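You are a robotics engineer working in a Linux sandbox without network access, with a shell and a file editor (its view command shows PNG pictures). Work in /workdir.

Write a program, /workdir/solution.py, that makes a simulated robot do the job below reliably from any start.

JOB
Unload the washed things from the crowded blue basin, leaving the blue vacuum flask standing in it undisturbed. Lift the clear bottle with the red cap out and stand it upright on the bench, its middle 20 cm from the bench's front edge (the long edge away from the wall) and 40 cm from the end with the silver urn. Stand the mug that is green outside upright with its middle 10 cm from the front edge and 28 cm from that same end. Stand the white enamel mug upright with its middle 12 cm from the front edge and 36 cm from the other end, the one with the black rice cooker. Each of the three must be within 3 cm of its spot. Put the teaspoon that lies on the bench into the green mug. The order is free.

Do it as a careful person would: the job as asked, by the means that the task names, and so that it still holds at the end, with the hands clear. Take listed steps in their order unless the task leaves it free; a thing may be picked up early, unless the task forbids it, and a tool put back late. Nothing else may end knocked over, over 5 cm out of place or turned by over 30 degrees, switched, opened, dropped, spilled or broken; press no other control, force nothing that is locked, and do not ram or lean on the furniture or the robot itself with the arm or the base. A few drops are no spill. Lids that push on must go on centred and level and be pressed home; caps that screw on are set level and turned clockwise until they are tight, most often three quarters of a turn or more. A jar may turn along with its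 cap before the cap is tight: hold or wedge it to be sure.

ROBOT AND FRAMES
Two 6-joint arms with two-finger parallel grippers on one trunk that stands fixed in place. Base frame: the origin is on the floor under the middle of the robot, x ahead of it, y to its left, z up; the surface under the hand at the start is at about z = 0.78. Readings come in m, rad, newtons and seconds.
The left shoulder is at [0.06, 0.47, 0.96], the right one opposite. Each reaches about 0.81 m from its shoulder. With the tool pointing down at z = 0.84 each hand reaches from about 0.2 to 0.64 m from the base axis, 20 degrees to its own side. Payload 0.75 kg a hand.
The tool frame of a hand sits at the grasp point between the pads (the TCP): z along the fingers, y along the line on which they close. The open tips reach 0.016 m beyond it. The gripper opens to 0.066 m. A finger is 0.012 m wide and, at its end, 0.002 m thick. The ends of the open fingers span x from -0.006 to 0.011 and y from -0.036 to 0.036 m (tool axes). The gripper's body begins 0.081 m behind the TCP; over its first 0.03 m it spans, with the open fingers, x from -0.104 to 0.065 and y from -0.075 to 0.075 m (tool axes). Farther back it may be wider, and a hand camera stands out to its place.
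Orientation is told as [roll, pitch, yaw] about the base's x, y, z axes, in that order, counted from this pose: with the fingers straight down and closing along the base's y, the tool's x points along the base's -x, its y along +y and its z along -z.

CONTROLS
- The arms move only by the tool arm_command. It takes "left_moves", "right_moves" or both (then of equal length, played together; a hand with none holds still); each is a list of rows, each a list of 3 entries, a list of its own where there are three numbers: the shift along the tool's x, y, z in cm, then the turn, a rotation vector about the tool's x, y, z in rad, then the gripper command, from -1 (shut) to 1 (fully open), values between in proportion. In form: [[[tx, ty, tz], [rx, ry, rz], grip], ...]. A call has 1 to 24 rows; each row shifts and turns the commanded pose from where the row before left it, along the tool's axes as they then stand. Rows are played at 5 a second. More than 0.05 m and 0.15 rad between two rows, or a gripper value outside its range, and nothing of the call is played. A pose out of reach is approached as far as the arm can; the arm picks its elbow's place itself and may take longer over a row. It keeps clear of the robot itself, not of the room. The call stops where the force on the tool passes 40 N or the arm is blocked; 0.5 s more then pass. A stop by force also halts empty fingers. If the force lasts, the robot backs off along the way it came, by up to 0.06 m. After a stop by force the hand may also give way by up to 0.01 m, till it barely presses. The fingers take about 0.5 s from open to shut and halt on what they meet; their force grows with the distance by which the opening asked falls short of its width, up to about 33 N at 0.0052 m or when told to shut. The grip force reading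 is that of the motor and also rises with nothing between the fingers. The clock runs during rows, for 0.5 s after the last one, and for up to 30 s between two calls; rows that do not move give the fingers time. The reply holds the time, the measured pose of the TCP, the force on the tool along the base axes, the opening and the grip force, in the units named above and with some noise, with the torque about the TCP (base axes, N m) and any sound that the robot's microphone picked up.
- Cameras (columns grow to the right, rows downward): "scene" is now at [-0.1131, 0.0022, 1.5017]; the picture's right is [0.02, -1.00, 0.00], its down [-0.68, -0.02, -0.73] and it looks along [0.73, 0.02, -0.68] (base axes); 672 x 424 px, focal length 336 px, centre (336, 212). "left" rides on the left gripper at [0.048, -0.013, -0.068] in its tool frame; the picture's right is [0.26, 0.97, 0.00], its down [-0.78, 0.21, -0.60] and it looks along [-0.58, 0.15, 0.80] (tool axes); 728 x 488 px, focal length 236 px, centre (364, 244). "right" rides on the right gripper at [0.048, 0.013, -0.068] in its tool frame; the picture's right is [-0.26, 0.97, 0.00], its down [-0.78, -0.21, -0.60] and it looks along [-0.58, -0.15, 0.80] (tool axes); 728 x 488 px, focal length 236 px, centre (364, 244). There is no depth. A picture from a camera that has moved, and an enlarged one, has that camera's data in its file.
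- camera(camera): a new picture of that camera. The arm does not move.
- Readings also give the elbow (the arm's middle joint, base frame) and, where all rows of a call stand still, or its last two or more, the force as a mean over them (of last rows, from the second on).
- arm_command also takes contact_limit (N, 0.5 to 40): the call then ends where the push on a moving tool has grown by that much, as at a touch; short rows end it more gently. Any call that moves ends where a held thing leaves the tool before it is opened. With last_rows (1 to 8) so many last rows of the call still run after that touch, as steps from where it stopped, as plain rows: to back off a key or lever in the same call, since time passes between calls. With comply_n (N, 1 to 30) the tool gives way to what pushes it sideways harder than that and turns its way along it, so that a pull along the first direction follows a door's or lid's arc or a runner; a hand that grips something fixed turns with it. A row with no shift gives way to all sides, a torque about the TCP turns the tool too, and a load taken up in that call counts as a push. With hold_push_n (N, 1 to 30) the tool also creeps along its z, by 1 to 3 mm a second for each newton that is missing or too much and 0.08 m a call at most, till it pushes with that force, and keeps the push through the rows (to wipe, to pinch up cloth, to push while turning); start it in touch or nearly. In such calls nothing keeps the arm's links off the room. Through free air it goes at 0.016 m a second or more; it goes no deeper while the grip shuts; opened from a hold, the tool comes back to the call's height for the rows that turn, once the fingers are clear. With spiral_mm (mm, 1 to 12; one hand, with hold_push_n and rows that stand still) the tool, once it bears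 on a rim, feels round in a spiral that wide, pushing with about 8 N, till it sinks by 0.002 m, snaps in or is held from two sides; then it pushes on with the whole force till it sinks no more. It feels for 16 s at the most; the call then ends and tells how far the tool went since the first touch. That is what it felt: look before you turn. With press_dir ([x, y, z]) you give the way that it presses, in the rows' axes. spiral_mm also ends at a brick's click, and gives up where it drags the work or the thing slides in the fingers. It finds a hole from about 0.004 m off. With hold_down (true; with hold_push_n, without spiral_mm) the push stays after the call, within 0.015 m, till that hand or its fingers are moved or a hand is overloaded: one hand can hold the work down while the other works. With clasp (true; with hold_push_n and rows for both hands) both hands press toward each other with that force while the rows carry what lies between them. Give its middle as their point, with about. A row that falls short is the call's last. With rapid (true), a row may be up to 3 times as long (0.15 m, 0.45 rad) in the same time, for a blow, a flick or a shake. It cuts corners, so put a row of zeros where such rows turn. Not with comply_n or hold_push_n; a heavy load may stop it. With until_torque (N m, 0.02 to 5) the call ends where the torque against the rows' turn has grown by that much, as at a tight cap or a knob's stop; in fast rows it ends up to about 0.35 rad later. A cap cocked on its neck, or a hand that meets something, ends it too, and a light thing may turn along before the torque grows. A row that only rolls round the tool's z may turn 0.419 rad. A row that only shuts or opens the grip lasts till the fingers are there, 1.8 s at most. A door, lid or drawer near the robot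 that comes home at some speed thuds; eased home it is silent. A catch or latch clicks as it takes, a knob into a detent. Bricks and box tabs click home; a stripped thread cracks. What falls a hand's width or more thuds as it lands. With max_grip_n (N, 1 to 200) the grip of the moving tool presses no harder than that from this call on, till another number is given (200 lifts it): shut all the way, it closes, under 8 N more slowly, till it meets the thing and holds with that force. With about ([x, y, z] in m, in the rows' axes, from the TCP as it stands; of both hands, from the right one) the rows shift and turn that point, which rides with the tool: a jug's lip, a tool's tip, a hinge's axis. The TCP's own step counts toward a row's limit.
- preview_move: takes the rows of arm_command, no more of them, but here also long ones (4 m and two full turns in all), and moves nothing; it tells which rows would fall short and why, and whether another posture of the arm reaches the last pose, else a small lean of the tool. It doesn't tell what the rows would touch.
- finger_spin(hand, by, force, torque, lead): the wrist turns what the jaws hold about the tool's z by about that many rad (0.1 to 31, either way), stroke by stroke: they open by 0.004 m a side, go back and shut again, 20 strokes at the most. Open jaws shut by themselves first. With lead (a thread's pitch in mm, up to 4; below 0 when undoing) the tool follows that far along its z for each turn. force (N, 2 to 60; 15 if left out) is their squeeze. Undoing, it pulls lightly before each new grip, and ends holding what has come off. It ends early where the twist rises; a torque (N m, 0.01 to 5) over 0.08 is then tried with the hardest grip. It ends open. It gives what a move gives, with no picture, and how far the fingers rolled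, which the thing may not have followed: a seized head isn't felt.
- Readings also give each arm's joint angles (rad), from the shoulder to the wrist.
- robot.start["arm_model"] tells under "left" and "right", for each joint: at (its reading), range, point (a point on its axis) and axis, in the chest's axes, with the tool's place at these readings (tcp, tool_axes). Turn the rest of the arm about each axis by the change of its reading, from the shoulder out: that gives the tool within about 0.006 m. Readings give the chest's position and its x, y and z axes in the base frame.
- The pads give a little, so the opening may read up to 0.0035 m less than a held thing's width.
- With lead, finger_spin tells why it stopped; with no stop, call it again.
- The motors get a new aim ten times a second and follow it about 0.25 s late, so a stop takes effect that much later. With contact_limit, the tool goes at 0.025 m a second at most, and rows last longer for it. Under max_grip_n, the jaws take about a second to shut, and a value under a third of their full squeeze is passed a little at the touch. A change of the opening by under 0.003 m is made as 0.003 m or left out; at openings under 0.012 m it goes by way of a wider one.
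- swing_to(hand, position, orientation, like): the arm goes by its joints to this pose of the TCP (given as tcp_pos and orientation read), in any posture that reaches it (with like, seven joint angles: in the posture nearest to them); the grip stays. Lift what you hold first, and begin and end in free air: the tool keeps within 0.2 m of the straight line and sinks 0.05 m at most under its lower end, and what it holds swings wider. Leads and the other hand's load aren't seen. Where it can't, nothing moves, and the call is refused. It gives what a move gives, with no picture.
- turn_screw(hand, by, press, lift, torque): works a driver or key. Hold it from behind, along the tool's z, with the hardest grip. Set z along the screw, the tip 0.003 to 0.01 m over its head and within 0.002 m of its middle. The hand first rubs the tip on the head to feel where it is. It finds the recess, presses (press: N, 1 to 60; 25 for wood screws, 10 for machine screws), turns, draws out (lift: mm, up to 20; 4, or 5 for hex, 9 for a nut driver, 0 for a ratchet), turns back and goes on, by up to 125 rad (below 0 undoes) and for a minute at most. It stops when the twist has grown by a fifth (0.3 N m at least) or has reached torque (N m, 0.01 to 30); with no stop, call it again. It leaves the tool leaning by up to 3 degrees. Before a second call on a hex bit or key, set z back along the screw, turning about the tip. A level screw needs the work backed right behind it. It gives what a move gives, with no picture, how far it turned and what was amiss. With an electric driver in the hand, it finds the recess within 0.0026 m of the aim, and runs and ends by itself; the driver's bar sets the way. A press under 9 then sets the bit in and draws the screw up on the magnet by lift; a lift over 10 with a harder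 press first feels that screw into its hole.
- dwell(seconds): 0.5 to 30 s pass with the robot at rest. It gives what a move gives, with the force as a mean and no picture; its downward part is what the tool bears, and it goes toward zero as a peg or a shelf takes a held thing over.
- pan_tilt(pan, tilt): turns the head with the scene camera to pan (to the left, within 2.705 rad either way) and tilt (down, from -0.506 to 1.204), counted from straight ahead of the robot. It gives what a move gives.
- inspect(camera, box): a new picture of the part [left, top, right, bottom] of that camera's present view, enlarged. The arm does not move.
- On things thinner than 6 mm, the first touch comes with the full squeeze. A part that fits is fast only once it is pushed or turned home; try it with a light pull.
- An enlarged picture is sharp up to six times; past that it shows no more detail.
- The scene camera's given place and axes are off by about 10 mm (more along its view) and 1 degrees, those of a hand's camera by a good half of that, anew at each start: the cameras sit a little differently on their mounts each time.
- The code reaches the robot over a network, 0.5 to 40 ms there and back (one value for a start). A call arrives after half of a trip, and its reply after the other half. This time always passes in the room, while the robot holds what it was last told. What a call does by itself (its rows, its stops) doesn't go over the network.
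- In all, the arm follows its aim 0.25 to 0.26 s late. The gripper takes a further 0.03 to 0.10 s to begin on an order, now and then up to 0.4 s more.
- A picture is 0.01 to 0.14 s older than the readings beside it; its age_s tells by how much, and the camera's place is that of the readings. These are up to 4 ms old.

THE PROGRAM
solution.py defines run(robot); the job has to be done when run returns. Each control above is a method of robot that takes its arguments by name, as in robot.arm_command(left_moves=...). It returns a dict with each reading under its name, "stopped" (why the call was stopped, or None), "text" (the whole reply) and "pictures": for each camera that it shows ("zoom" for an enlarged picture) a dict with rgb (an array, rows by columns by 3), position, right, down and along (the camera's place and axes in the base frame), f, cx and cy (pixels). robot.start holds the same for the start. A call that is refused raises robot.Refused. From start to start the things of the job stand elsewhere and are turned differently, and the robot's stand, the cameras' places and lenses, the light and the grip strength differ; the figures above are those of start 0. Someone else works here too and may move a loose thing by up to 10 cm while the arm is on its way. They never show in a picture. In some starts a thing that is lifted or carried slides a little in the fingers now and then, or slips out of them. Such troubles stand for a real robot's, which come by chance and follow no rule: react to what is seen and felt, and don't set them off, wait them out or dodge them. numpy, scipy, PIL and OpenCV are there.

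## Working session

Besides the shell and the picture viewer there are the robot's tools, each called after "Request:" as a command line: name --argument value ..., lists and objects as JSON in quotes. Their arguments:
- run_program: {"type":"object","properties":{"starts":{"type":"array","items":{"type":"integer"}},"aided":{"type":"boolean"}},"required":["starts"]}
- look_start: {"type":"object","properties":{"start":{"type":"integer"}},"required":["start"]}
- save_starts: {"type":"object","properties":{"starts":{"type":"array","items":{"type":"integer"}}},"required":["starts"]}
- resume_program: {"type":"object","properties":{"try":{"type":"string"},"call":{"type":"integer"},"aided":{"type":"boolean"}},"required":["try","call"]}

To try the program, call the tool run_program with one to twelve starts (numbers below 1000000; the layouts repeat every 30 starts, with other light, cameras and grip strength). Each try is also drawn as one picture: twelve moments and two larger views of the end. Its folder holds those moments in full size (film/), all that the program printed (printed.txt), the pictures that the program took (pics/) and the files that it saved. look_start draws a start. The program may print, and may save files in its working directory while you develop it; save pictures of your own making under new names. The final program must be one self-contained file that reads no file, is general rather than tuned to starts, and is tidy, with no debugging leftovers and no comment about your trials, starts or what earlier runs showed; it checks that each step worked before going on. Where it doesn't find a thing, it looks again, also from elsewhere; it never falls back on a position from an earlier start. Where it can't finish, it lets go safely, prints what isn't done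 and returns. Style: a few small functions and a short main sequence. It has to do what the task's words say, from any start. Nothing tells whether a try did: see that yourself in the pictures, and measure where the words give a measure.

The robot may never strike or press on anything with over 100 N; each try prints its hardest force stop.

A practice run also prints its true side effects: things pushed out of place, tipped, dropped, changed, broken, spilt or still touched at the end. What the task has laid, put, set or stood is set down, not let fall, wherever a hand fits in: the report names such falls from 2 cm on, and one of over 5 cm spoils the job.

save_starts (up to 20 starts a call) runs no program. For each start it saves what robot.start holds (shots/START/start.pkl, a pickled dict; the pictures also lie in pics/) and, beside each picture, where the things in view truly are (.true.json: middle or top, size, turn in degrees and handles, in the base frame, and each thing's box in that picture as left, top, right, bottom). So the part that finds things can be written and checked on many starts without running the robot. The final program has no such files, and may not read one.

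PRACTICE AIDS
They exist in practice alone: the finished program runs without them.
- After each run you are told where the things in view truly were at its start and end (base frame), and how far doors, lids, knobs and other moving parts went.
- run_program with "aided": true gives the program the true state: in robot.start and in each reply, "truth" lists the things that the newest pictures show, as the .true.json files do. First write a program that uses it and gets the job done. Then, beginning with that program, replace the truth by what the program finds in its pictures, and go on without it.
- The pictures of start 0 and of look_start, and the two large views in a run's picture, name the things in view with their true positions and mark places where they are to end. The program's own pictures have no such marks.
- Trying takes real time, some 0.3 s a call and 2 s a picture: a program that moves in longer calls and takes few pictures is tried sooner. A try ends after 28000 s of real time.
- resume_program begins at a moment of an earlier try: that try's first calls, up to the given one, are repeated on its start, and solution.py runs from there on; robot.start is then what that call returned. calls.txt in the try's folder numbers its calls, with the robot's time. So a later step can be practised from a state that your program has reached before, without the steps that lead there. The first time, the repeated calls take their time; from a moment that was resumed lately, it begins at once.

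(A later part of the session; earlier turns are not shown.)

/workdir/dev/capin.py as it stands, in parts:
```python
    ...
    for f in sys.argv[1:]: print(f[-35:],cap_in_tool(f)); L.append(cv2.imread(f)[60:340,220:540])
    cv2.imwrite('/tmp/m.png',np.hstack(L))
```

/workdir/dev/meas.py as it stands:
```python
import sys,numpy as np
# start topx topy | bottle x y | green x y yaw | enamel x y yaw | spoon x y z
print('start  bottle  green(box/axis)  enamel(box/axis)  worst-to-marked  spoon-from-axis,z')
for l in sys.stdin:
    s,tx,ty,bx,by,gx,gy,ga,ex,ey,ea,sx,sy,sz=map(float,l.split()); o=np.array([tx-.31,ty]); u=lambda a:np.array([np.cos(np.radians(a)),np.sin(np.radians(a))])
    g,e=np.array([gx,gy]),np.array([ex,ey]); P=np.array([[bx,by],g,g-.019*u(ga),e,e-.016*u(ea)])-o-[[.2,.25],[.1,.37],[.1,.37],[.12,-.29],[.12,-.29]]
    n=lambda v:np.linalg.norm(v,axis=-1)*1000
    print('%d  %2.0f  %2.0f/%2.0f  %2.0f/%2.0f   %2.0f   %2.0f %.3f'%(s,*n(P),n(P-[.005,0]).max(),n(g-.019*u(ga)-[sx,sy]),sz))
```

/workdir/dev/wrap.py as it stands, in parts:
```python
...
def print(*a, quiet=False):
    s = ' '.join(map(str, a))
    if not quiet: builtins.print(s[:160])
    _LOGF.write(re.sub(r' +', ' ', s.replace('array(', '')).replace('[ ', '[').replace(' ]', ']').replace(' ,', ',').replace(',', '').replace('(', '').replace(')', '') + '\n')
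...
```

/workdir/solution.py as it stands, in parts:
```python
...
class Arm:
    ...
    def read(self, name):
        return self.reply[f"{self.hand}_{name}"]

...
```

Request:
run_program --starts '[1025,1026,1027,1028,1029,1030,1031,1032,1033,1034,1035,1036]'

```text
start 1025: the program ran to its end; ended at 505 s after 254 calls; force stops 0; side effects: none; picture: runs/043_start1025/film.png
truly, at the start (base frame, m): water bottle middle [0.415, 0.059, 0.889], turned 180.0 degrees; tea bench top [0.585, -0.05, 0.78], turned -90.0 degrees; mug middle [0.515, 0.031, 0.831], turned -90.0 degrees; enamel mug middle [0.42, -0.081, 0.824], turned 90.0 degrees; teaspoon middle [0.36, 0.214, 0.787], turned 180.0 degrees; vacuum flask middle [0.525, -0.101, 0.91], turned 180.0 degrees; flask cup middle [0.525, -0.101, 1.016], turned 180.0 degrees; basin middle [0.47, -0.026, 0.855], turned -90.0 degrees; urn tap lever middle [0.57, 0.4, 0.953], turned to 0.0 degrees (shut 0.0, open 60.0)
truly, at the end (base frame, m): water bottle middle [0.478, 0.202, 0.885], turned 178.0 degrees; tea bench top [0.585, -0.05, 0.78], turned -90.0 degrees; mug middle [0.387, 0.306, 0.827], turned -71.0 degrees; enamel mug middle [0.405, -0.334, 0.82], turned 14.0 degrees; teaspoon middle [0.401, 0.336, 0.852], turned -144.0 degrees; vacuum flask middle [0.525, -0.101, 0.91], turned 180.0 degrees; urn lid middle [0.726, 0.4, 1.187], turned -90.0 degrees; urn tap lever middle [0.57, 0.4, 0.953], turned to 0.0 degrees (shut 0.0, open 60.0); rice cooker lid middle [0.698, -0.5, 0.995], turned -90.0 degrees
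truly, parts that move: urn tap lever turns from 0 (shut) to 60 (open) degrees: 0 at the start, 0 to 0 on the way, 0 at the end; urn heat dial turns from 180 (shut) to 0 (open) degrees: 180 at the start, 180 to 180 on the way, 180 at the end; rice cooker heat dial turns from 210 (shut) to 0 (open) degrees: 210 at the start, 210 to 210 on the way, 210 at the end

start 1026: the program ran to its end; ended at 536 s after 271 calls; force stops 0; side effects: none; picture: runs/043_start1026/film.png
truly, at the start (base frame, m): water bottle middle [0.415, 0.01, 0.889], turned 180.0 degrees; tea bench top [0.585, -0.05, 0.78], turned -90.0 degrees; mug middle [0.515, -0.018, 0.831], turned -90.0 degrees; enamel mug middle [0.42, -0.13, 0.824], turned 90.0 degrees; teaspoon middle [0.336, 0.188, 0.787], turned -168.0 degrees; vacuum flask middle [0.525, -0.15, 0.91], turned 180.0 degrees; flask cup middle [0.525, -0.15, 1.016], turned 180.0 degrees; basin middle [0.47, -0.075, 0.855], turned -90.0 degrees; urn tap lever middle [0.57, 0.4, 0.953], turned to 0.0 degrees (shut 0.0, open 60.0)
truly, at the end (base frame, m): water bottle middle [0.485, 0.197, 0.885], turned -150.0 degrees; tea bench top [0.585, -0.05, 0.78], turned -90.0 degrees; mug middle [0.377, 0.313, 0.827], turned -68.0 degrees; enamel mug middle [0.404, -0.34, 0.82], turned -16.0 degrees; teaspoon middle [0.386, 0.346, 0.851], turned -142.0 degrees; vacuum flask middle [0.525, -0.15, 0.91], turned 180.0 degrees; urn lid middle [0.726, 0.4, 1.187], turned -90.0 degrees; urn tap lever middle [0.57, 0.4, 0.953], turned to 0.0 degrees (shut 0.0, open 60.0); flask cup middle [0.525, -0.15, 1.016], turned 180.0 degrees; rice cooker lid middle [0.698, -0.5, 0.995], turned -90.0 degrees
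truly, parts that move: urn tap lever turns from 0 (shut) to 60 (open) degrees: 0 at the start, 0 to 0 on the way, 0 at the end; urn heat dial turns from 180 (shut) to 0 (open) degrees: 180 at the start, 180 to 180 on the way, 180 at the end; rice cooker heat dial turns from 210 (shut) to 0 (open) degrees: 210 at the start, 210 to 210 on the way, 210 at the end

start 1027: the program ran to its end; ended at 722 s after 370 calls; force stops 0; side effects: none; picture: runs/043_start1027/film.png
truly, at the start (base frame, m): water bottle middle [0.415, 0.009, 0.889], turned 180.0 degrees; tea bench top [0.585, -0.05, 0.78], turned -90.0 degrees; mug middle [0.515, -0.019, 0.831], turned -90.0 degrees; enamel mug middle [0.42, -0.131, 0.824], turned 90.0 degrees; teaspoon middle [0.475, 0.134, 0.787], turned 180.0 degrees; vacuum flask middle [0.525, -0.151, 0.91], turned 180.0 degrees; flask cup middle [0.525, -0.151, 1.016], turned 180.0 degrees; urn tap lever middle [0.57, 0.4, 0.953], turned to 0.0 degrees (shut 0.0, open 60.0); basin middle [0.47, -0.076, 0.855], turned -90.0 degrees; urn lid middle [0.726, 0.4, 1.187], turned -90.0 degrees; urn heat dial middle [0.617, 0.46, 0.831], turned to 180.0 degrees (shut 180.0, open 0.0); water jug middle [0.735, 0.054, 0.885], turned -90.0 degrees
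truly, at the end (base frame, m): water bottle middle [0.48, 0.201, 0.885], turned -170.0 degrees; tea bench top [0.585, -0.05, 0.78], turned -90.0 degrees; mug middle [0.383, 0.311, 0.827], turned -74.0 degrees; enamel mug middle [0.413, -0.347, 0.82], turned 3.0 degrees; teaspoon middle [0.382, 0.306, 0.851], turned 79.0 degrees; vacuum flask middle [0.525, -0.151, 0.91], turned 180.0 degrees; urn lid middle [0.726, 0.4, 1.187], turned -90.0 degrees; urn tap lever middle [0.57, 0.4, 0.953], turned to 0.0 degrees (shut 0.0, open 60.0); flask cup middle [0.525, -0.151, 1.016], turned 180.0 degrees; rice cooker lid middle [0.698, -0.5, 0.995], turned -90.0 degrees
truly, parts that move: urn tap lever turns from 0 (shut) to 60 (open) degrees: 0 at the start, 0 to 0 on the way, 0 at the end; urn heat dial turns from 180 (shut) to 0 (open) degrees: 180 at the start, 180 to 180 on the way, 180 at the end; rice cooker heat dial turns from 210 (shut) to 0 (open) degrees: 210 at the start, 210 to 210 on the way, 210 at the end
the left hand does not see the teaspoon where it was
the left arm stopped in row 4 (left hand): the held thing left the tool; the commanded pose is now the measured one
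the bottle did not get to its place
the left arm stopped in row 7 (left hand): the held thing left the tool; the commanded pose is now the measured one
the bottle did not get to its place
the left arm stopped in row 9 (left hand): the held thing left the tool; the commanded pose is now the measured one
the green mug did not get to its place
the left arm stopped in row 4 (left hand): the held thing left the tool; the commanded pose is now the measured one
the teaspoon did not get to its place

start 1028: the program ran to its end; ended at 531 s after 274 calls; force stops 0; side effects: none; picture: runs/043_start1028/film.png
truly, at the start (base frame, m): water bottle middle [0.465, 0.064, 0.889], turned 180.0 degrees; tea bench top [0.635, -0.05, 0.78], turned -90.0 degrees; mug middle [0.565, 0.036, 0.831], turned -90.0 degrees; enamel mug middle [0.47, -0.076, 0.824], turned 90.0 degrees; teaspoon middle [0.354, 0.287, 0.787], turned -99.0 degrees; vacuum flask middle [0.575, -0.096, 0.91], turned 180.0 degrees; flask cup middle [0.575, -0.096, 1.016], turned 180.0 degrees; basin middle [0.52, -0.021, 0.855], turned -90.0 degrees; urn tap lever middle [0.62, 0.4, 0.953], turned to 0.0 degrees (shut 0.0, open 60.0)
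truly, at the end (base frame, m): water bottle middle [0.526, 0.205, 0.885], turned 180.0 degrees; tea bench top [0.635, -0.05, 0.78], turned -90.0 degrees; mug middle [0.424, 0.312, 0.827], turned -69.0 degrees; enamel mug middle [0.45, -0.326, 0.82], turned 65.0 degrees; teaspoon middle [0.429, 0.346, 0.85], turned -131.0 degrees; vacuum flask middle [0.575, -0.096, 0.91], turned 180.0 degrees; urn tap lever middle [0.62, 0.4, 0.953], turned to 0.0 degrees (shut 0.0, open 60.0); urn lid middle [0.776, 0.4, 1.187], turned -90.0 degrees
truly, parts that move: urn tap lever turns from 0 (shut) to 60 (open) degrees: 0 at the start, 0 to 0 on the way, 0 at the end; urn heat dial turns from 180 (shut) to 0 (open) degrees: 180 at the start, 180 to 180 on the way, 180 at the end; rice cooker heat dial turns from 210 (shut) to 0 (open) degrees: 210 at the start, 210 to 210 on the way, 210 at the end

start 1029: the program ran to its end; ended at 552 s after 275 calls; force stops 0; side effects: none; picture: runs/043_start1029/film.png
truly, at the start (base frame, m): water bottle middle [0.465, 0.107, 0.889], turned 180.0 degrees; tea bench top [0.635, 0.0, 0.78], turned -90.0 degrees; mug middle [0.565, 0.079, 0.831], turned -90.0 degrees; enamel mug middle [0.47, -0.033, 0.824], turned 90.0 degrees; teaspoon middle [0.41, 0.262, 0.787], turned -180.0 degrees; vacuum flask middle [0.575, -0.053, 0.91], turned -180.0 degrees; flask cup middle [0.575, -0.053, 1.016], turned 180.0 degrees; basin middle [0.52, 0.022, 0.855], turned -90.0 degrees; urn tap lever middle [0.62, 0.45, 0.953], turned to 0.0 degrees (shut 0.0, open 60.0)
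truly, at the end (base frame, m): water bottle middle [0.523, 0.252, 0.885], turned -179.0 degrees; tea bench top [0.635, 0.0, 0.78], turned -90.0 degrees; mug middle [0.425, 0.364, 0.827], turned -71.0 degrees; enamel mug middle [0.446, -0.279, 0.82], turned 76.0 degrees; teaspoon middle [0.433, 0.4, 0.852], turned -111.0 degrees; vacuum flask middle [0.575, -0.053, 0.91], turned 180.0 degrees; urn lid middle [0.776, 0.45, 1.187], turned -90.0 degrees; urn tap lever middle [0.62, 0.45, 0.953], turned to 0.0 degrees (shut 0.0, open 60.0)
truly, parts that move: urn tap lever turns from 0 (shut) to 60 (open) degrees: 0 at the start, 0 to 0 on the way, 0 at the end; urn heat dial turns from 180 (shut) to 0 (open) degrees: 180 at the start, 180 to 180 on the way, 180 at the end; rice cooker heat dial turns from 210 (shut) to 0 (open) degrees: 210 at the start, 210 to 210 on the way, 210 at the end

start 1030: the program ran to its end; ended at 591 s after 302 calls; force stops 0; side effects: none; picture: runs/043_start1030/film.png
truly, at the start (base frame, m): water bottle middle [0.465, 0.047, 0.889], turned 180.0 degrees; tea bench top [0.635, 0.0, 0.78], turned -90.0 degrees; mug middle [0.565, 0.019, 0.831], turned -90.0 degrees; enamel mug middle [0.47, -0.093, 0.824], turned 90.0 degrees; teaspoon middle [0.418, 0.177, 0.787], turned -177.0 degrees; vacuum flask middle [0.575, -0.113, 0.91], turned 180.0 degrees; flask cup middle [0.575, -0.113, 1.016], turned 180.0 degrees; basin middle [0.52, -0.038, 0.855], turned -90.0 degrees; urn tap lever middle [0.62, 0.45, 0.953], turned to 0.0 degrees (shut 0.0, open 60.0)
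truly, at the end (base frame, m): water bottle middle [0.526, 0.245, 0.885], turned -142.0 degrees; tea bench top [0.635, 0.0, 0.78], turned -90.0 degrees; mug middle [0.428, 0.359, 0.827], turned -55.0 degrees; enamel mug middle [0.445, -0.301, 0.82], turned -108.0 degrees; teaspoon middle [0.428, 0.394, 0.852], turned -77.0 degrees; vacuum flask middle [0.575, -0.113, 0.91], turned 180.0 degrees; urn tap lever middle [0.62, 0.45, 0.953], turned to 0.0 degrees (shut 0.0, open 60.0); urn lid middle [0.776, 0.45, 1.187], turned -90.0 degrees
truly, parts that move: urn tap lever turns from 0 (shut) to 60 (open) degrees: 0 at the start, 0 to 0 on the way, 0 at the end; urn heat dial turns from 180 (shut) to 0 (open) degrees: 180 at the start, 180 to 180 on the way, 180 at the end; rice cooker heat dial turns from 210 (shut) to 0 (open) degrees: 210 at the start, 210 to 210 on the way, 210 at the end
the left arm stopped in row 4 (left hand): the held thing left the tool; the commanded pose is now the measured one
the bottle did not get to its place
the left arm stopped in row 4 (left hand): the held thing left the tool; the commanded pose is now the measured one
the bottle did not get to its place

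start 1031: the program ran to its end; ended at 541 s after 270 calls; force stops 0; side effects: none; picture: runs/043_start1031/film.png
truly, at the start (base frame, m): water bottle middle [0.395, -0.015, 0.889], turned 180.0 degrees; tea bench top [0.585, -0.1, 0.78], turned -90.0 degrees; mug middle [0.495, -0.043, 0.831], turned -90.0 degrees; enamel mug middle [0.4, -0.155, 0.824], turned 90.0 degrees; teaspoon middle [0.356, 0.15, 0.787], turned 31.0 degrees; vacuum flask middle [0.505, -0.175, 0.91], turned -180.0 degrees; flask cup middle [0.505, -0.175, 1.016], turned 180.0 degrees; basin middle [0.45, -0.1, 0.855], turned -90.0 degrees; urn tap lever middle [0.57, 0.35, 0.953], turned to 0.0 degrees (shut 0.0, open 60.0)
truly, at the end (base frame, m): water bottle middle [0.476, 0.147, 0.885], turned -180.0 degrees; tea bench top [0.585, -0.1, 0.78], turned -90.0 degrees; mug middle [0.384, 0.254, 0.827], turned -72.0 degrees; enamel mug middle [0.401, -0.398, 0.82], turned -52.0 degrees; teaspoon middle [0.374, 0.25, 0.852], turned 43.0 degrees; vacuum flask middle [0.505, -0.175, 0.91], turned -180.0 degrees; urn lid middle [0.726, 0.35, 1.187], turned -90.0 degrees; urn tap lever middle [0.57, 0.35, 0.953], turned to 0.0 degrees (shut 0.0, open 60.0); flask cup middle [0.505, -0.175, 1.016], turned -180.0 degrees; rice cooker lid middle [0.698, -0.55, 0.995], turned -90.0 degrees
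truly, parts that move: urn tap lever turns from 0 (shut) to 60 (open) degrees: 0 at the start, 0 to 0 on the way, 0 at the end; urn heat dial turns from 180 (shut) to 0 (open) degrees: 180 at the start, 180 to 180 on the way, 180 at the end; rice cooker heat dial turns from 210 (shut) to 0 (open) degrees: 210 at the start, 210 to 210 on the way, 210 at the end

start 1032: the program ran to its end; ended at 528 s after 269 calls; force stops 0; side effects: none; picture: runs/043_start1032/film.png
truly, at the start (base frame, m): water bottle middle [0.394, 0.035, 0.889], turned 180.0 degrees; tea bench top [0.585, -0.05, 0.78], turned -90.0 degrees; mug middle [0.494, 0.007, 0.831], turned -90.0 degrees; enamel mug middle [0.399, -0.105, 0.824], turned 90.0 degrees; teaspoon middle [0.339, 0.19, 0.787], turned -180.0 degrees; vacuum flask middle [0.504, -0.125, 0.91], turned -180.0 degrees; flask cup middle [0.504, -0.125, 1.016], turned 180.0 degrees; basin middle [0.449, -0.05, 0.855], turned -90.0 degrees; urn tap lever middle [0.57, 0.4, 0.953], turned to 0.0 degrees (shut 0.0, open 60.0)
truly, at the end (base frame, m): water bottle middle [0.482, 0.199, 0.885], turned -150.0 degrees; tea bench top [0.585, -0.05, 0.78], turned -90.0 degrees; mug middle [0.377, 0.31, 0.827], turned -74.0 degrees; enamel mug middle [0.41, -0.341, 0.82], turned 0.0 degrees; teaspoon middle [0.388, 0.342, 0.851], turned -133.0 degrees; vacuum flask middle [0.504, -0.125, 0.91], turned 180.0 degrees; urn lid middle [0.726, 0.4, 1.187], turned -90.0 degrees; urn tap lever middle [0.57, 0.4, 0.953], turned to 0.0 degrees (shut 0.0, open 60.0); flask cup middle [0.504, -0.125, 1.016], turned -180.0 degrees; rice cooker lid middle [0.698, -0.5, 0.995], turned -90.0 degrees
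truly, parts that move: urn tap lever turns from 0 (shut) to 60 (open) degrees: 0 at the start, 0 to 0 on the way, 0 at the end; urn heat dial turns from 180 (shut) to 0 (open) degrees: 180 at the start, 180 to 180 on the way, 180 at the end; rice cooker heat dial turns from 210 (shut) to 0 (open) degrees: 210 at the start, 210 to 210 on the way, 210 at the end

start 1033: the program ran to its end; ended at 657 s after 340 calls; force stops 0; side effects: none; picture: runs/043_start1033/film.png
truly, at the start (base frame, m): water bottle middle [0.415, 0.011, 0.889], turned 180.0 degrees; tea bench top [0.585, -0.1, 0.78], turned -90.0 degrees; mug middle [0.515, -0.017, 0.831], turned -90.0 degrees; enamel mug middle [0.42, -0.129, 0.824], turned 90.0 degrees; teaspoon middle [0.328, 0.157, 0.787], turned -18.0 degrees; vacuum flask middle [0.525, -0.149, 0.91], turned 180.0 degrees; flask cup middle [0.525, -0.149, 1.016], turned 180.0 degrees; basin middle [0.47, -0.074, 0.855], turned -90.0 degrees; urn tap lever middle [0.57, 0.35, 0.953], turned to 0.0 degrees (shut 0.0, open 60.0)
truly, at the end (base frame, m): water bottle middle [0.474, 0.156, 0.885], turned 180.0 degrees; tea bench top [0.585, -0.1, 0.78], turned -90.0 degrees; mug middle [0.383, 0.272, 0.827], turned -5.0 degrees; enamel mug middle [0.412, -0.385, 0.82], turned 15.0 degrees; teaspoon middle [0.375, 0.295, 0.852], turned -116.0 degrees; vacuum flask middle [0.525, -0.149, 0.91], turned 180.0 degrees; urn lid middle [0.726, 0.35, 1.187], turned -90.0 degrees; urn tap lever middle [0.57, 0.35, 0.953], turned to 0.0 degrees (shut 0.0, open 60.0); flask cup middle [0.525, -0.149, 1.016], turned 180.0 degrees; rice cooker lid middle [0.698, -0.55, 0.995], turned -90.0 degrees
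truly, parts that move: urn tap lever turns from 0 (shut) to 60 (open) degrees: 0 at the start, 0 to 0 on the way, 0 at the end; urn heat dial turns from 180 (shut) to 0 (open) degrees: 180 at the start, 180 to 180 on the way, 180 at the end; rice cooker heat dial turns from 210 (shut) to 0 (open) degrees: 210 at the start, 210 to 210 on the way, 210 at the end
the left hand does not see the teaspoon where it was
the left arm stopped in row 13 (left hand): the held thing left the tool; the commanded pose is now the measured one
the teaspoon did not get to its place
the left hand does not see the teaspoon where it was
the left hand feels nothing under it
the teaspoon did not get to its place

start 1034: the program ran to its end; ended at 477 s after 227 calls; force stops 0; side effects: none; picture: runs/043_start1034/film.png
truly, at the start (base frame, m): water bottle middle [0.395, 0.035, 0.889], turned 180.0 degrees; tea bench top [0.585, -0.05, 0.78], turned -90.0 degrees; mug middle [0.495, 0.007, 0.831], turned -90.0 degrees; enamel mug middle [0.4, -0.105, 0.824], turned 90.0 degrees; teaspoon middle [0.345, 0.207, 0.787], turned -7.0 degrees; vacuum flask middle [0.505, -0.125, 0.91], turned -180.0 degrees; flask cup middle [0.505, -0.125, 1.016], turned 180.0 degrees; basin middle [0.45, -0.05, 0.855], turned -90.0 degrees; urn tap lever middle [0.57, 0.4, 0.953], turned to 0.0 degrees (shut 0.0, open 60.0); urn heat dial middle [0.617, 0.46, 0.831], turned to 180.0 degrees (shut 180.0, open 0.0); urn lid middle [0.726, 0.4, 1.187], turned -90.0 degrees; water jug middle [0.715, 0.08, 0.885], turned -90.0 degrees
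truly, at the end (base frame, m): water bottle middle [0.467, 0.206, 0.885], turned -167.0 degrees; tea bench top [0.585, -0.05, 0.78], turned -90.0 degrees; mug middle [0.383, 0.316, 0.827], turned -10.0 degrees; enamel mug middle [0.41, -0.336, 0.82], turned 1.0 degrees; teaspoon middle [0.357, 0.301, 0.85], turned 71.0 degrees; vacuum flask middle [0.505, -0.125, 0.91], turned 180.0 degrees; urn lid middle [0.726, 0.4, 1.187], turned -90.0 degrees; urn tap lever middle [0.57, 0.4, 0.953], turned to 0.0 degrees (shut 0.0, open 60.0); rice cooker lid middle [0.698, -0.5, 0.995], turned -90.0 degrees; flask cup middle [0.505, -0.125, 1.016], turned 180.0 degrees
truly, parts that move: urn tap lever turns from 0 (shut) to 60 (open) degrees: 0 at the start, 0 to 0 on the way, 0 at the end; urn heat dial turns from 180 (shut) to 0 (open) degrees: 180 at the start, 180 to 180 on the way, 180 at the end; rice cooker heat dial turns from 210 (shut) to 0 (open) degrees: 210 at the start, 210 to 210 on the way, 210 at the end

start 1035: the program ran to its end; ended at 537 s after 245 calls; force stops 0; side effects: none; picture: runs/043_start1035/film.png
truly, at the start (base frame, m): water bottle middle [0.415, -0.054, 0.889], turned 180.0 degrees; mug middle [0.515, -0.082, 0.831], turned -90.0 degrees; enamel mug middle [0.42, -0.194, 0.824], turned 90.0 degrees; teaspoon middle [0.346, 0.116, 0.787], turned -21.0 degrees; vacuum flask middle [0.525, -0.214, 0.91], turned -180.0 degrees; flask cup middle [0.525, -0.214, 1.016], turned 180.0 degrees; basin middle [0.47, -0.139, 0.855], turned -90.0 degrees
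truly, at the end (base frame, m): water bottle middle [0.481, 0.145, 0.885], turned -165.0 degrees; tea bench top [0.585, -0.1, 0.78], turned -90.0 degrees; mug middle [0.37, 0.274, 0.827], turned 136.0 degrees; enamel mug middle [0.405, -0.393, 0.82], turned -15.0 degrees; teaspoon middle [0.38, 0.241, 0.85], turned 77.0 degrees; vacuum flask middle [0.525, -0.214, 0.91], turned -180.0 degrees; urn lid middle [0.726, 0.35, 1.187], turned -90.0 degrees; flask cup middle [0.525, -0.214, 1.016], turned -180.0 degrees; urn tap lever middle [0.57, 0.35, 0.953], turned to 0.0 degrees (shut 0.0, open 60.0); rice cooker lid middle [0.698, -0.55, 0.995], turned -90.0 degrees
truly, parts that move: urn tap lever turns from 0 (shut) to 60 (open) degrees: 0 at the start, 0 to 0 on the way, 0 at the end; urn heat dial turns from 180 (shut) to 0 (open) degrees: 180 at the start, 180 to 180 on the way, 180 at the end; rice cooker heat dial turns from 210 (shut) to 0 (open) degrees: 210 at the start, 210 to 210 on the way, 210 at the end
the left hand does not see the green mug where it was

start 1036: the program ran to its end; ended at 573 s after 306 calls; force stops 0; side effects: none; picture: runs/043_start1036/film.png
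truly, at the start (base frame, m): water bottle middle [0.465, 0.005, 0.889], turned 180.0 degrees; tea bench top [0.635, -0.1, 0.78], turned -90.0 degrees; mug middle [0.565, -0.023, 0.831], turned -90.0 degrees; enamel mug middle [0.47, -0.135, 0.824], turned 90.0 degrees; teaspoon middle [0.349, 0.211, 0.787], turned -87.0 degrees; vacuum flask middle [0.575, -0.155, 0.91], turned -180.0 degrees; flask cup middle [0.575, -0.155, 1.016], turned 180.0 degrees; basin middle [0.52, -0.08, 0.855], turned -90.0 degrees; urn tap lever middle [0.62, 0.35, 0.953], turned to 0.0 degrees (shut 0.0, open 60.0)
truly, at the end (base frame, m): water bottle middle [0.535, 0.145, 0.885], turned 179.0 degrees; tea bench top [0.635, -0.1, 0.78], turned -90.0 degrees; mug middle [0.435, 0.257, 0.827], turned -83.0 degrees; enamel mug middle [0.451, -0.397, 0.82], turned -51.0 degrees; teaspoon middle [0.451, 0.291, 0.853], turned -151.0 degrees; vacuum flask middle [0.575, -0.155, 0.91], turned 180.0 degrees; urn lid middle [0.776, 0.35, 1.187], turned -90.0 degrees; urn tap lever middle [0.62, 0.35, 0.953], turned to 0.0 degrees (shut 0.0, open 60.0); flask cup middle [0.575, -0.155, 1.016], turned 180.0 degrees
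truly, parts that move: urn tap lever turns from 0 (shut) to 60 (open) degrees: 0 at the start, 0 to 0 on the way, 0 at the end; urn heat dial turns from 180 (shut) to 0 (open) degrees: 180 at the start, 180 to 180 on the way, 180 at the end; rice cooker heat dial turns from 210 (shut) to 0 (open) degrees: 210 at the start, 210 to 210 on the way, 210 at the end
```

```bash
cd /workdir; cat src/*.py | cmp - solution.py && cmp solution.py runs/043_start1036/solution.py && echo same; python dev/meas.py <<'EOF'
1025 .585 -.05 .478 .202 .387 .306 -71 .405 -.334 14 .401 .336 .852
1026 .585 -.05 .485 .197 .377 .313 -68 .404 -.34 -16 .386 .346 .851
1027 .585 -.05 .48 .201 .383 .311 -74 .413 -.347 3 .382 .306 .851
1028 .635 -.05 .526 .205 .424 .312 -69 .45 -.326 65 .429 .346 .85
1029 .635 0 .523 .252 .425 .364 -71 .446 -.279 76 .433 .4 .852
1030 .635 0 .526 .245 .428 .359 -55 .445 -.301 -108 .428 .394 .852
1031 .585 -.1 .476 .147 .384 .254 -72 .401 -.398 -52 .374 .25 .852
1032 .585 -.05 .482 .199 .377 .31 -74 .41 -.341 0 .388 .342 .851
1033 .585 -.1 .474 .156 .383 .272 -5 .412 -.385 15 .375 .295 .852
1034 .585 -.05 .467 .206 .383 .316 -10 .41 -.336 1 .357 .301 .85
1035 .585 -.1 .481 .145 .37 .274 136 .405 -.393 -15 .38 .241 .85
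1036 .635 -.1 .535 .145 .435 .257 -83 .451 -.397 -51 .451 .291 .853
EOF
for r in runs/043_*; do echo "$r: $(cut -c1-70 $r/printed.txt | tr '\n' '|')"; done
python - <<'EOF'
import cv2,glob,numpy as np
L=[]
for r in sorted(glob.glob('/workdir/runs/043_*')):
    a=cv2.imread(sorted(glob.glob(r+'/film/*.png'))[-1]); h,w=a.shape[:2]
    a=cv2.resize(a[int(.2*h):int(.78*h),int(.1*w):int(.85*w)],(480,234),interpolation=cv2.INTER_AREA)
    cv2.putText(a,r[-4:],(4,18),0,.6,(0,255,255),2); L.append(a)
cv2.imwrite('/tmp/m.png',np.vstack([np.hstack(L[i:i+3]) for i in range(0,12,3)]))
EOF
```

```text
same
start  bottle  green(box/axis)  enamel(box/axis)  worst-to-marked  spoon-from-axis,z
1025   4  18/ 7  12/ 6   16   24 0.852
1026  10   7/12   9/ 8   15   22 0.851
1027   5  12/10  19/ 8   15   24 0.851
1028   5   8/12  15/ 2   16   20 0.850
1029   3   6/13  11/ 5   16   23 0.852
1030   5  11/ 9  11/ 6   14   22 0.852
1031   3  18/ 4  10/ 6   16   22 0.852
1032   7  10/ 9  15/ 1   12   21 0.851
1033   6   8/12  18/ 2   16   24 0.852
1034  10   9/11  16/ 4   16   20 0.850
1035   8   6/13  10/ 6   11   20 0.850
1036  11  16/10   9/ 7   14   24 0.853
runs/043_start1025: 
runs/043_start1026: 
runs/043_start1027: the left hand does not see the teaspoon where it was|the left arm stopped in row 4 (left hand): the held thing left the too|the bottle did not get to its place|the left arm stopped in row 7 (left hand): the held thing left the too|the bottle did not get to its place|the left arm stopped in row 9 (left hand): the held thing left the too|the green mug did not get to its place|the left arm stopped in row 4 (left hand): the held thing left the too|the teaspoon did not get to its place|
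runs/043_start1028: 
runs/043_start1029: 
runs/043_start1030: the left arm stopped in row 4 (left hand): the held thing left the too|the bottle did not get to its place|the left arm stopped in row 4 (left hand): the held thing left the too|the bottle did not get to its place|
runs/043_start1031: 
runs/043_start1032: 
runs/043_start1033: the left hand does not see the teaspoon where it was|the left arm stopped in row 13 (left hand): the held thing left the to|the teaspoon did not get to its place|the left hand does not see the teaspoon where it was|the left hand feels nothing under it|the teaspoon did not get to its place|
runs/043_start1034: 
runs/043_start1035: the left hand does not see the green mug where it was|
runs/043_start1036: 
```

View /tmp/m.png

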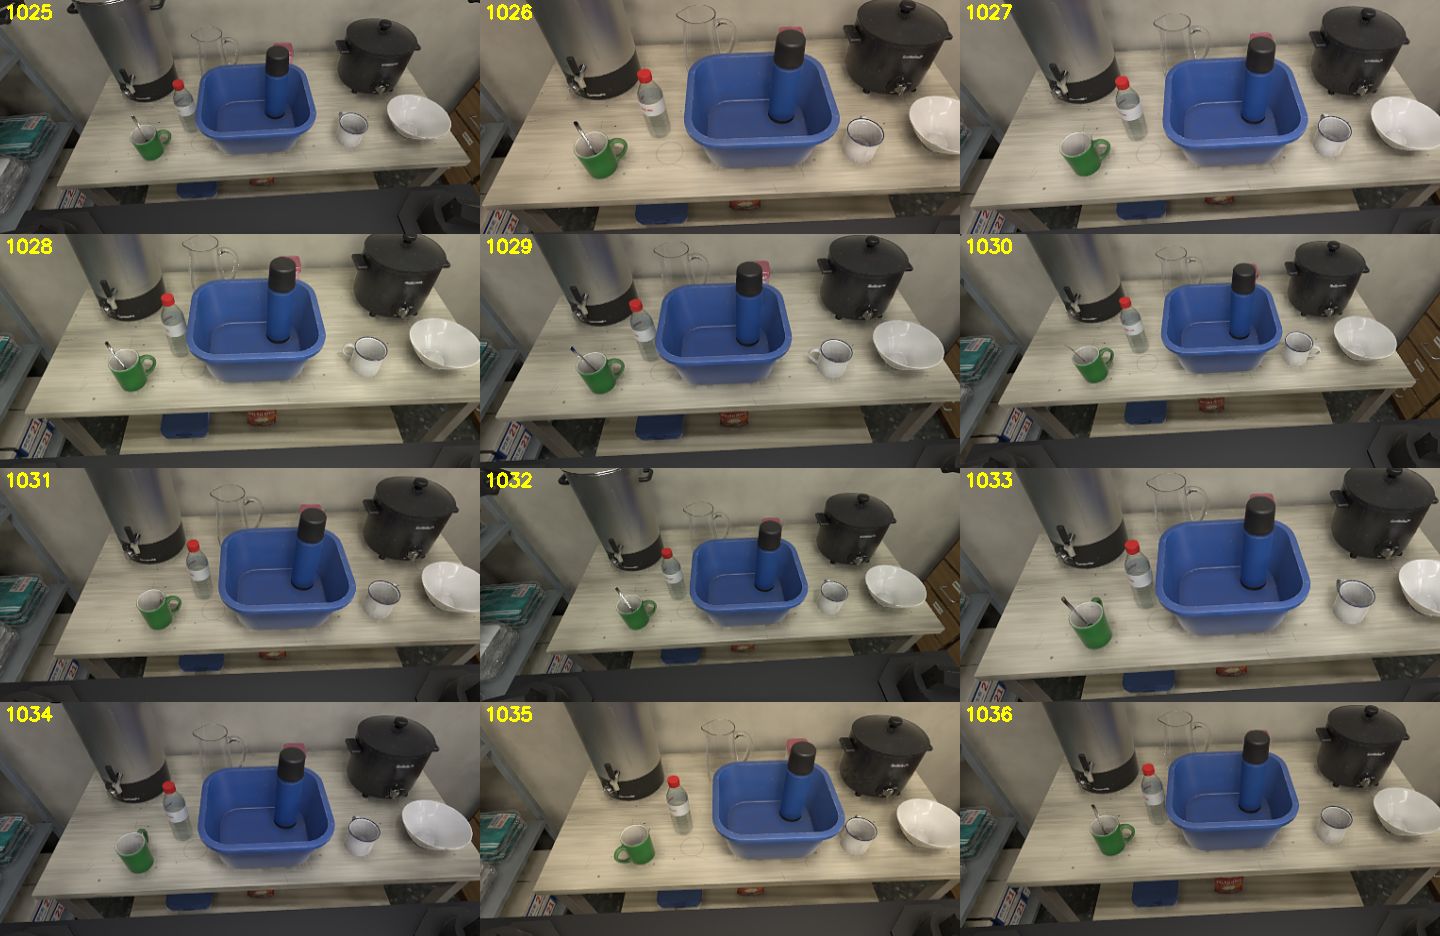

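```bash
cd /workdir; python -m py_compile solution.py && wc -l solution.py; grep -nE "open\(|pickle|imread|imwrite|truth|TODO|debug|np\.load|sleep" solution.py; grep -n "print(" solution.py; python - <<'EOF'
import ast,re
s=open('/workdir/solution.py').read(); t=ast.parse(s); names=set()
for n in ast.walk(t):
    if isinstance(n,(ast.FunctionDef,ast.ClassDef)): names.add(n.name)
    elif isinstance(n,(ast.Import,ast.ImportFrom)): names|={(a.asname or a.name) for a in n.names}
    elif isinstance(n,ast.Name) and n.id.isupper(): names.add(n.id)
print('unused:',[n for n in names if len(re.findall(r'\b'+re.escape(n)+r'\b',s))<2])
EOF
```

```text
1242 solution.py
1229:            print(trouble)
1242:    print("Not done:", ", ".join(thing.name for thing in job.left_to_do()))
unused: []
```

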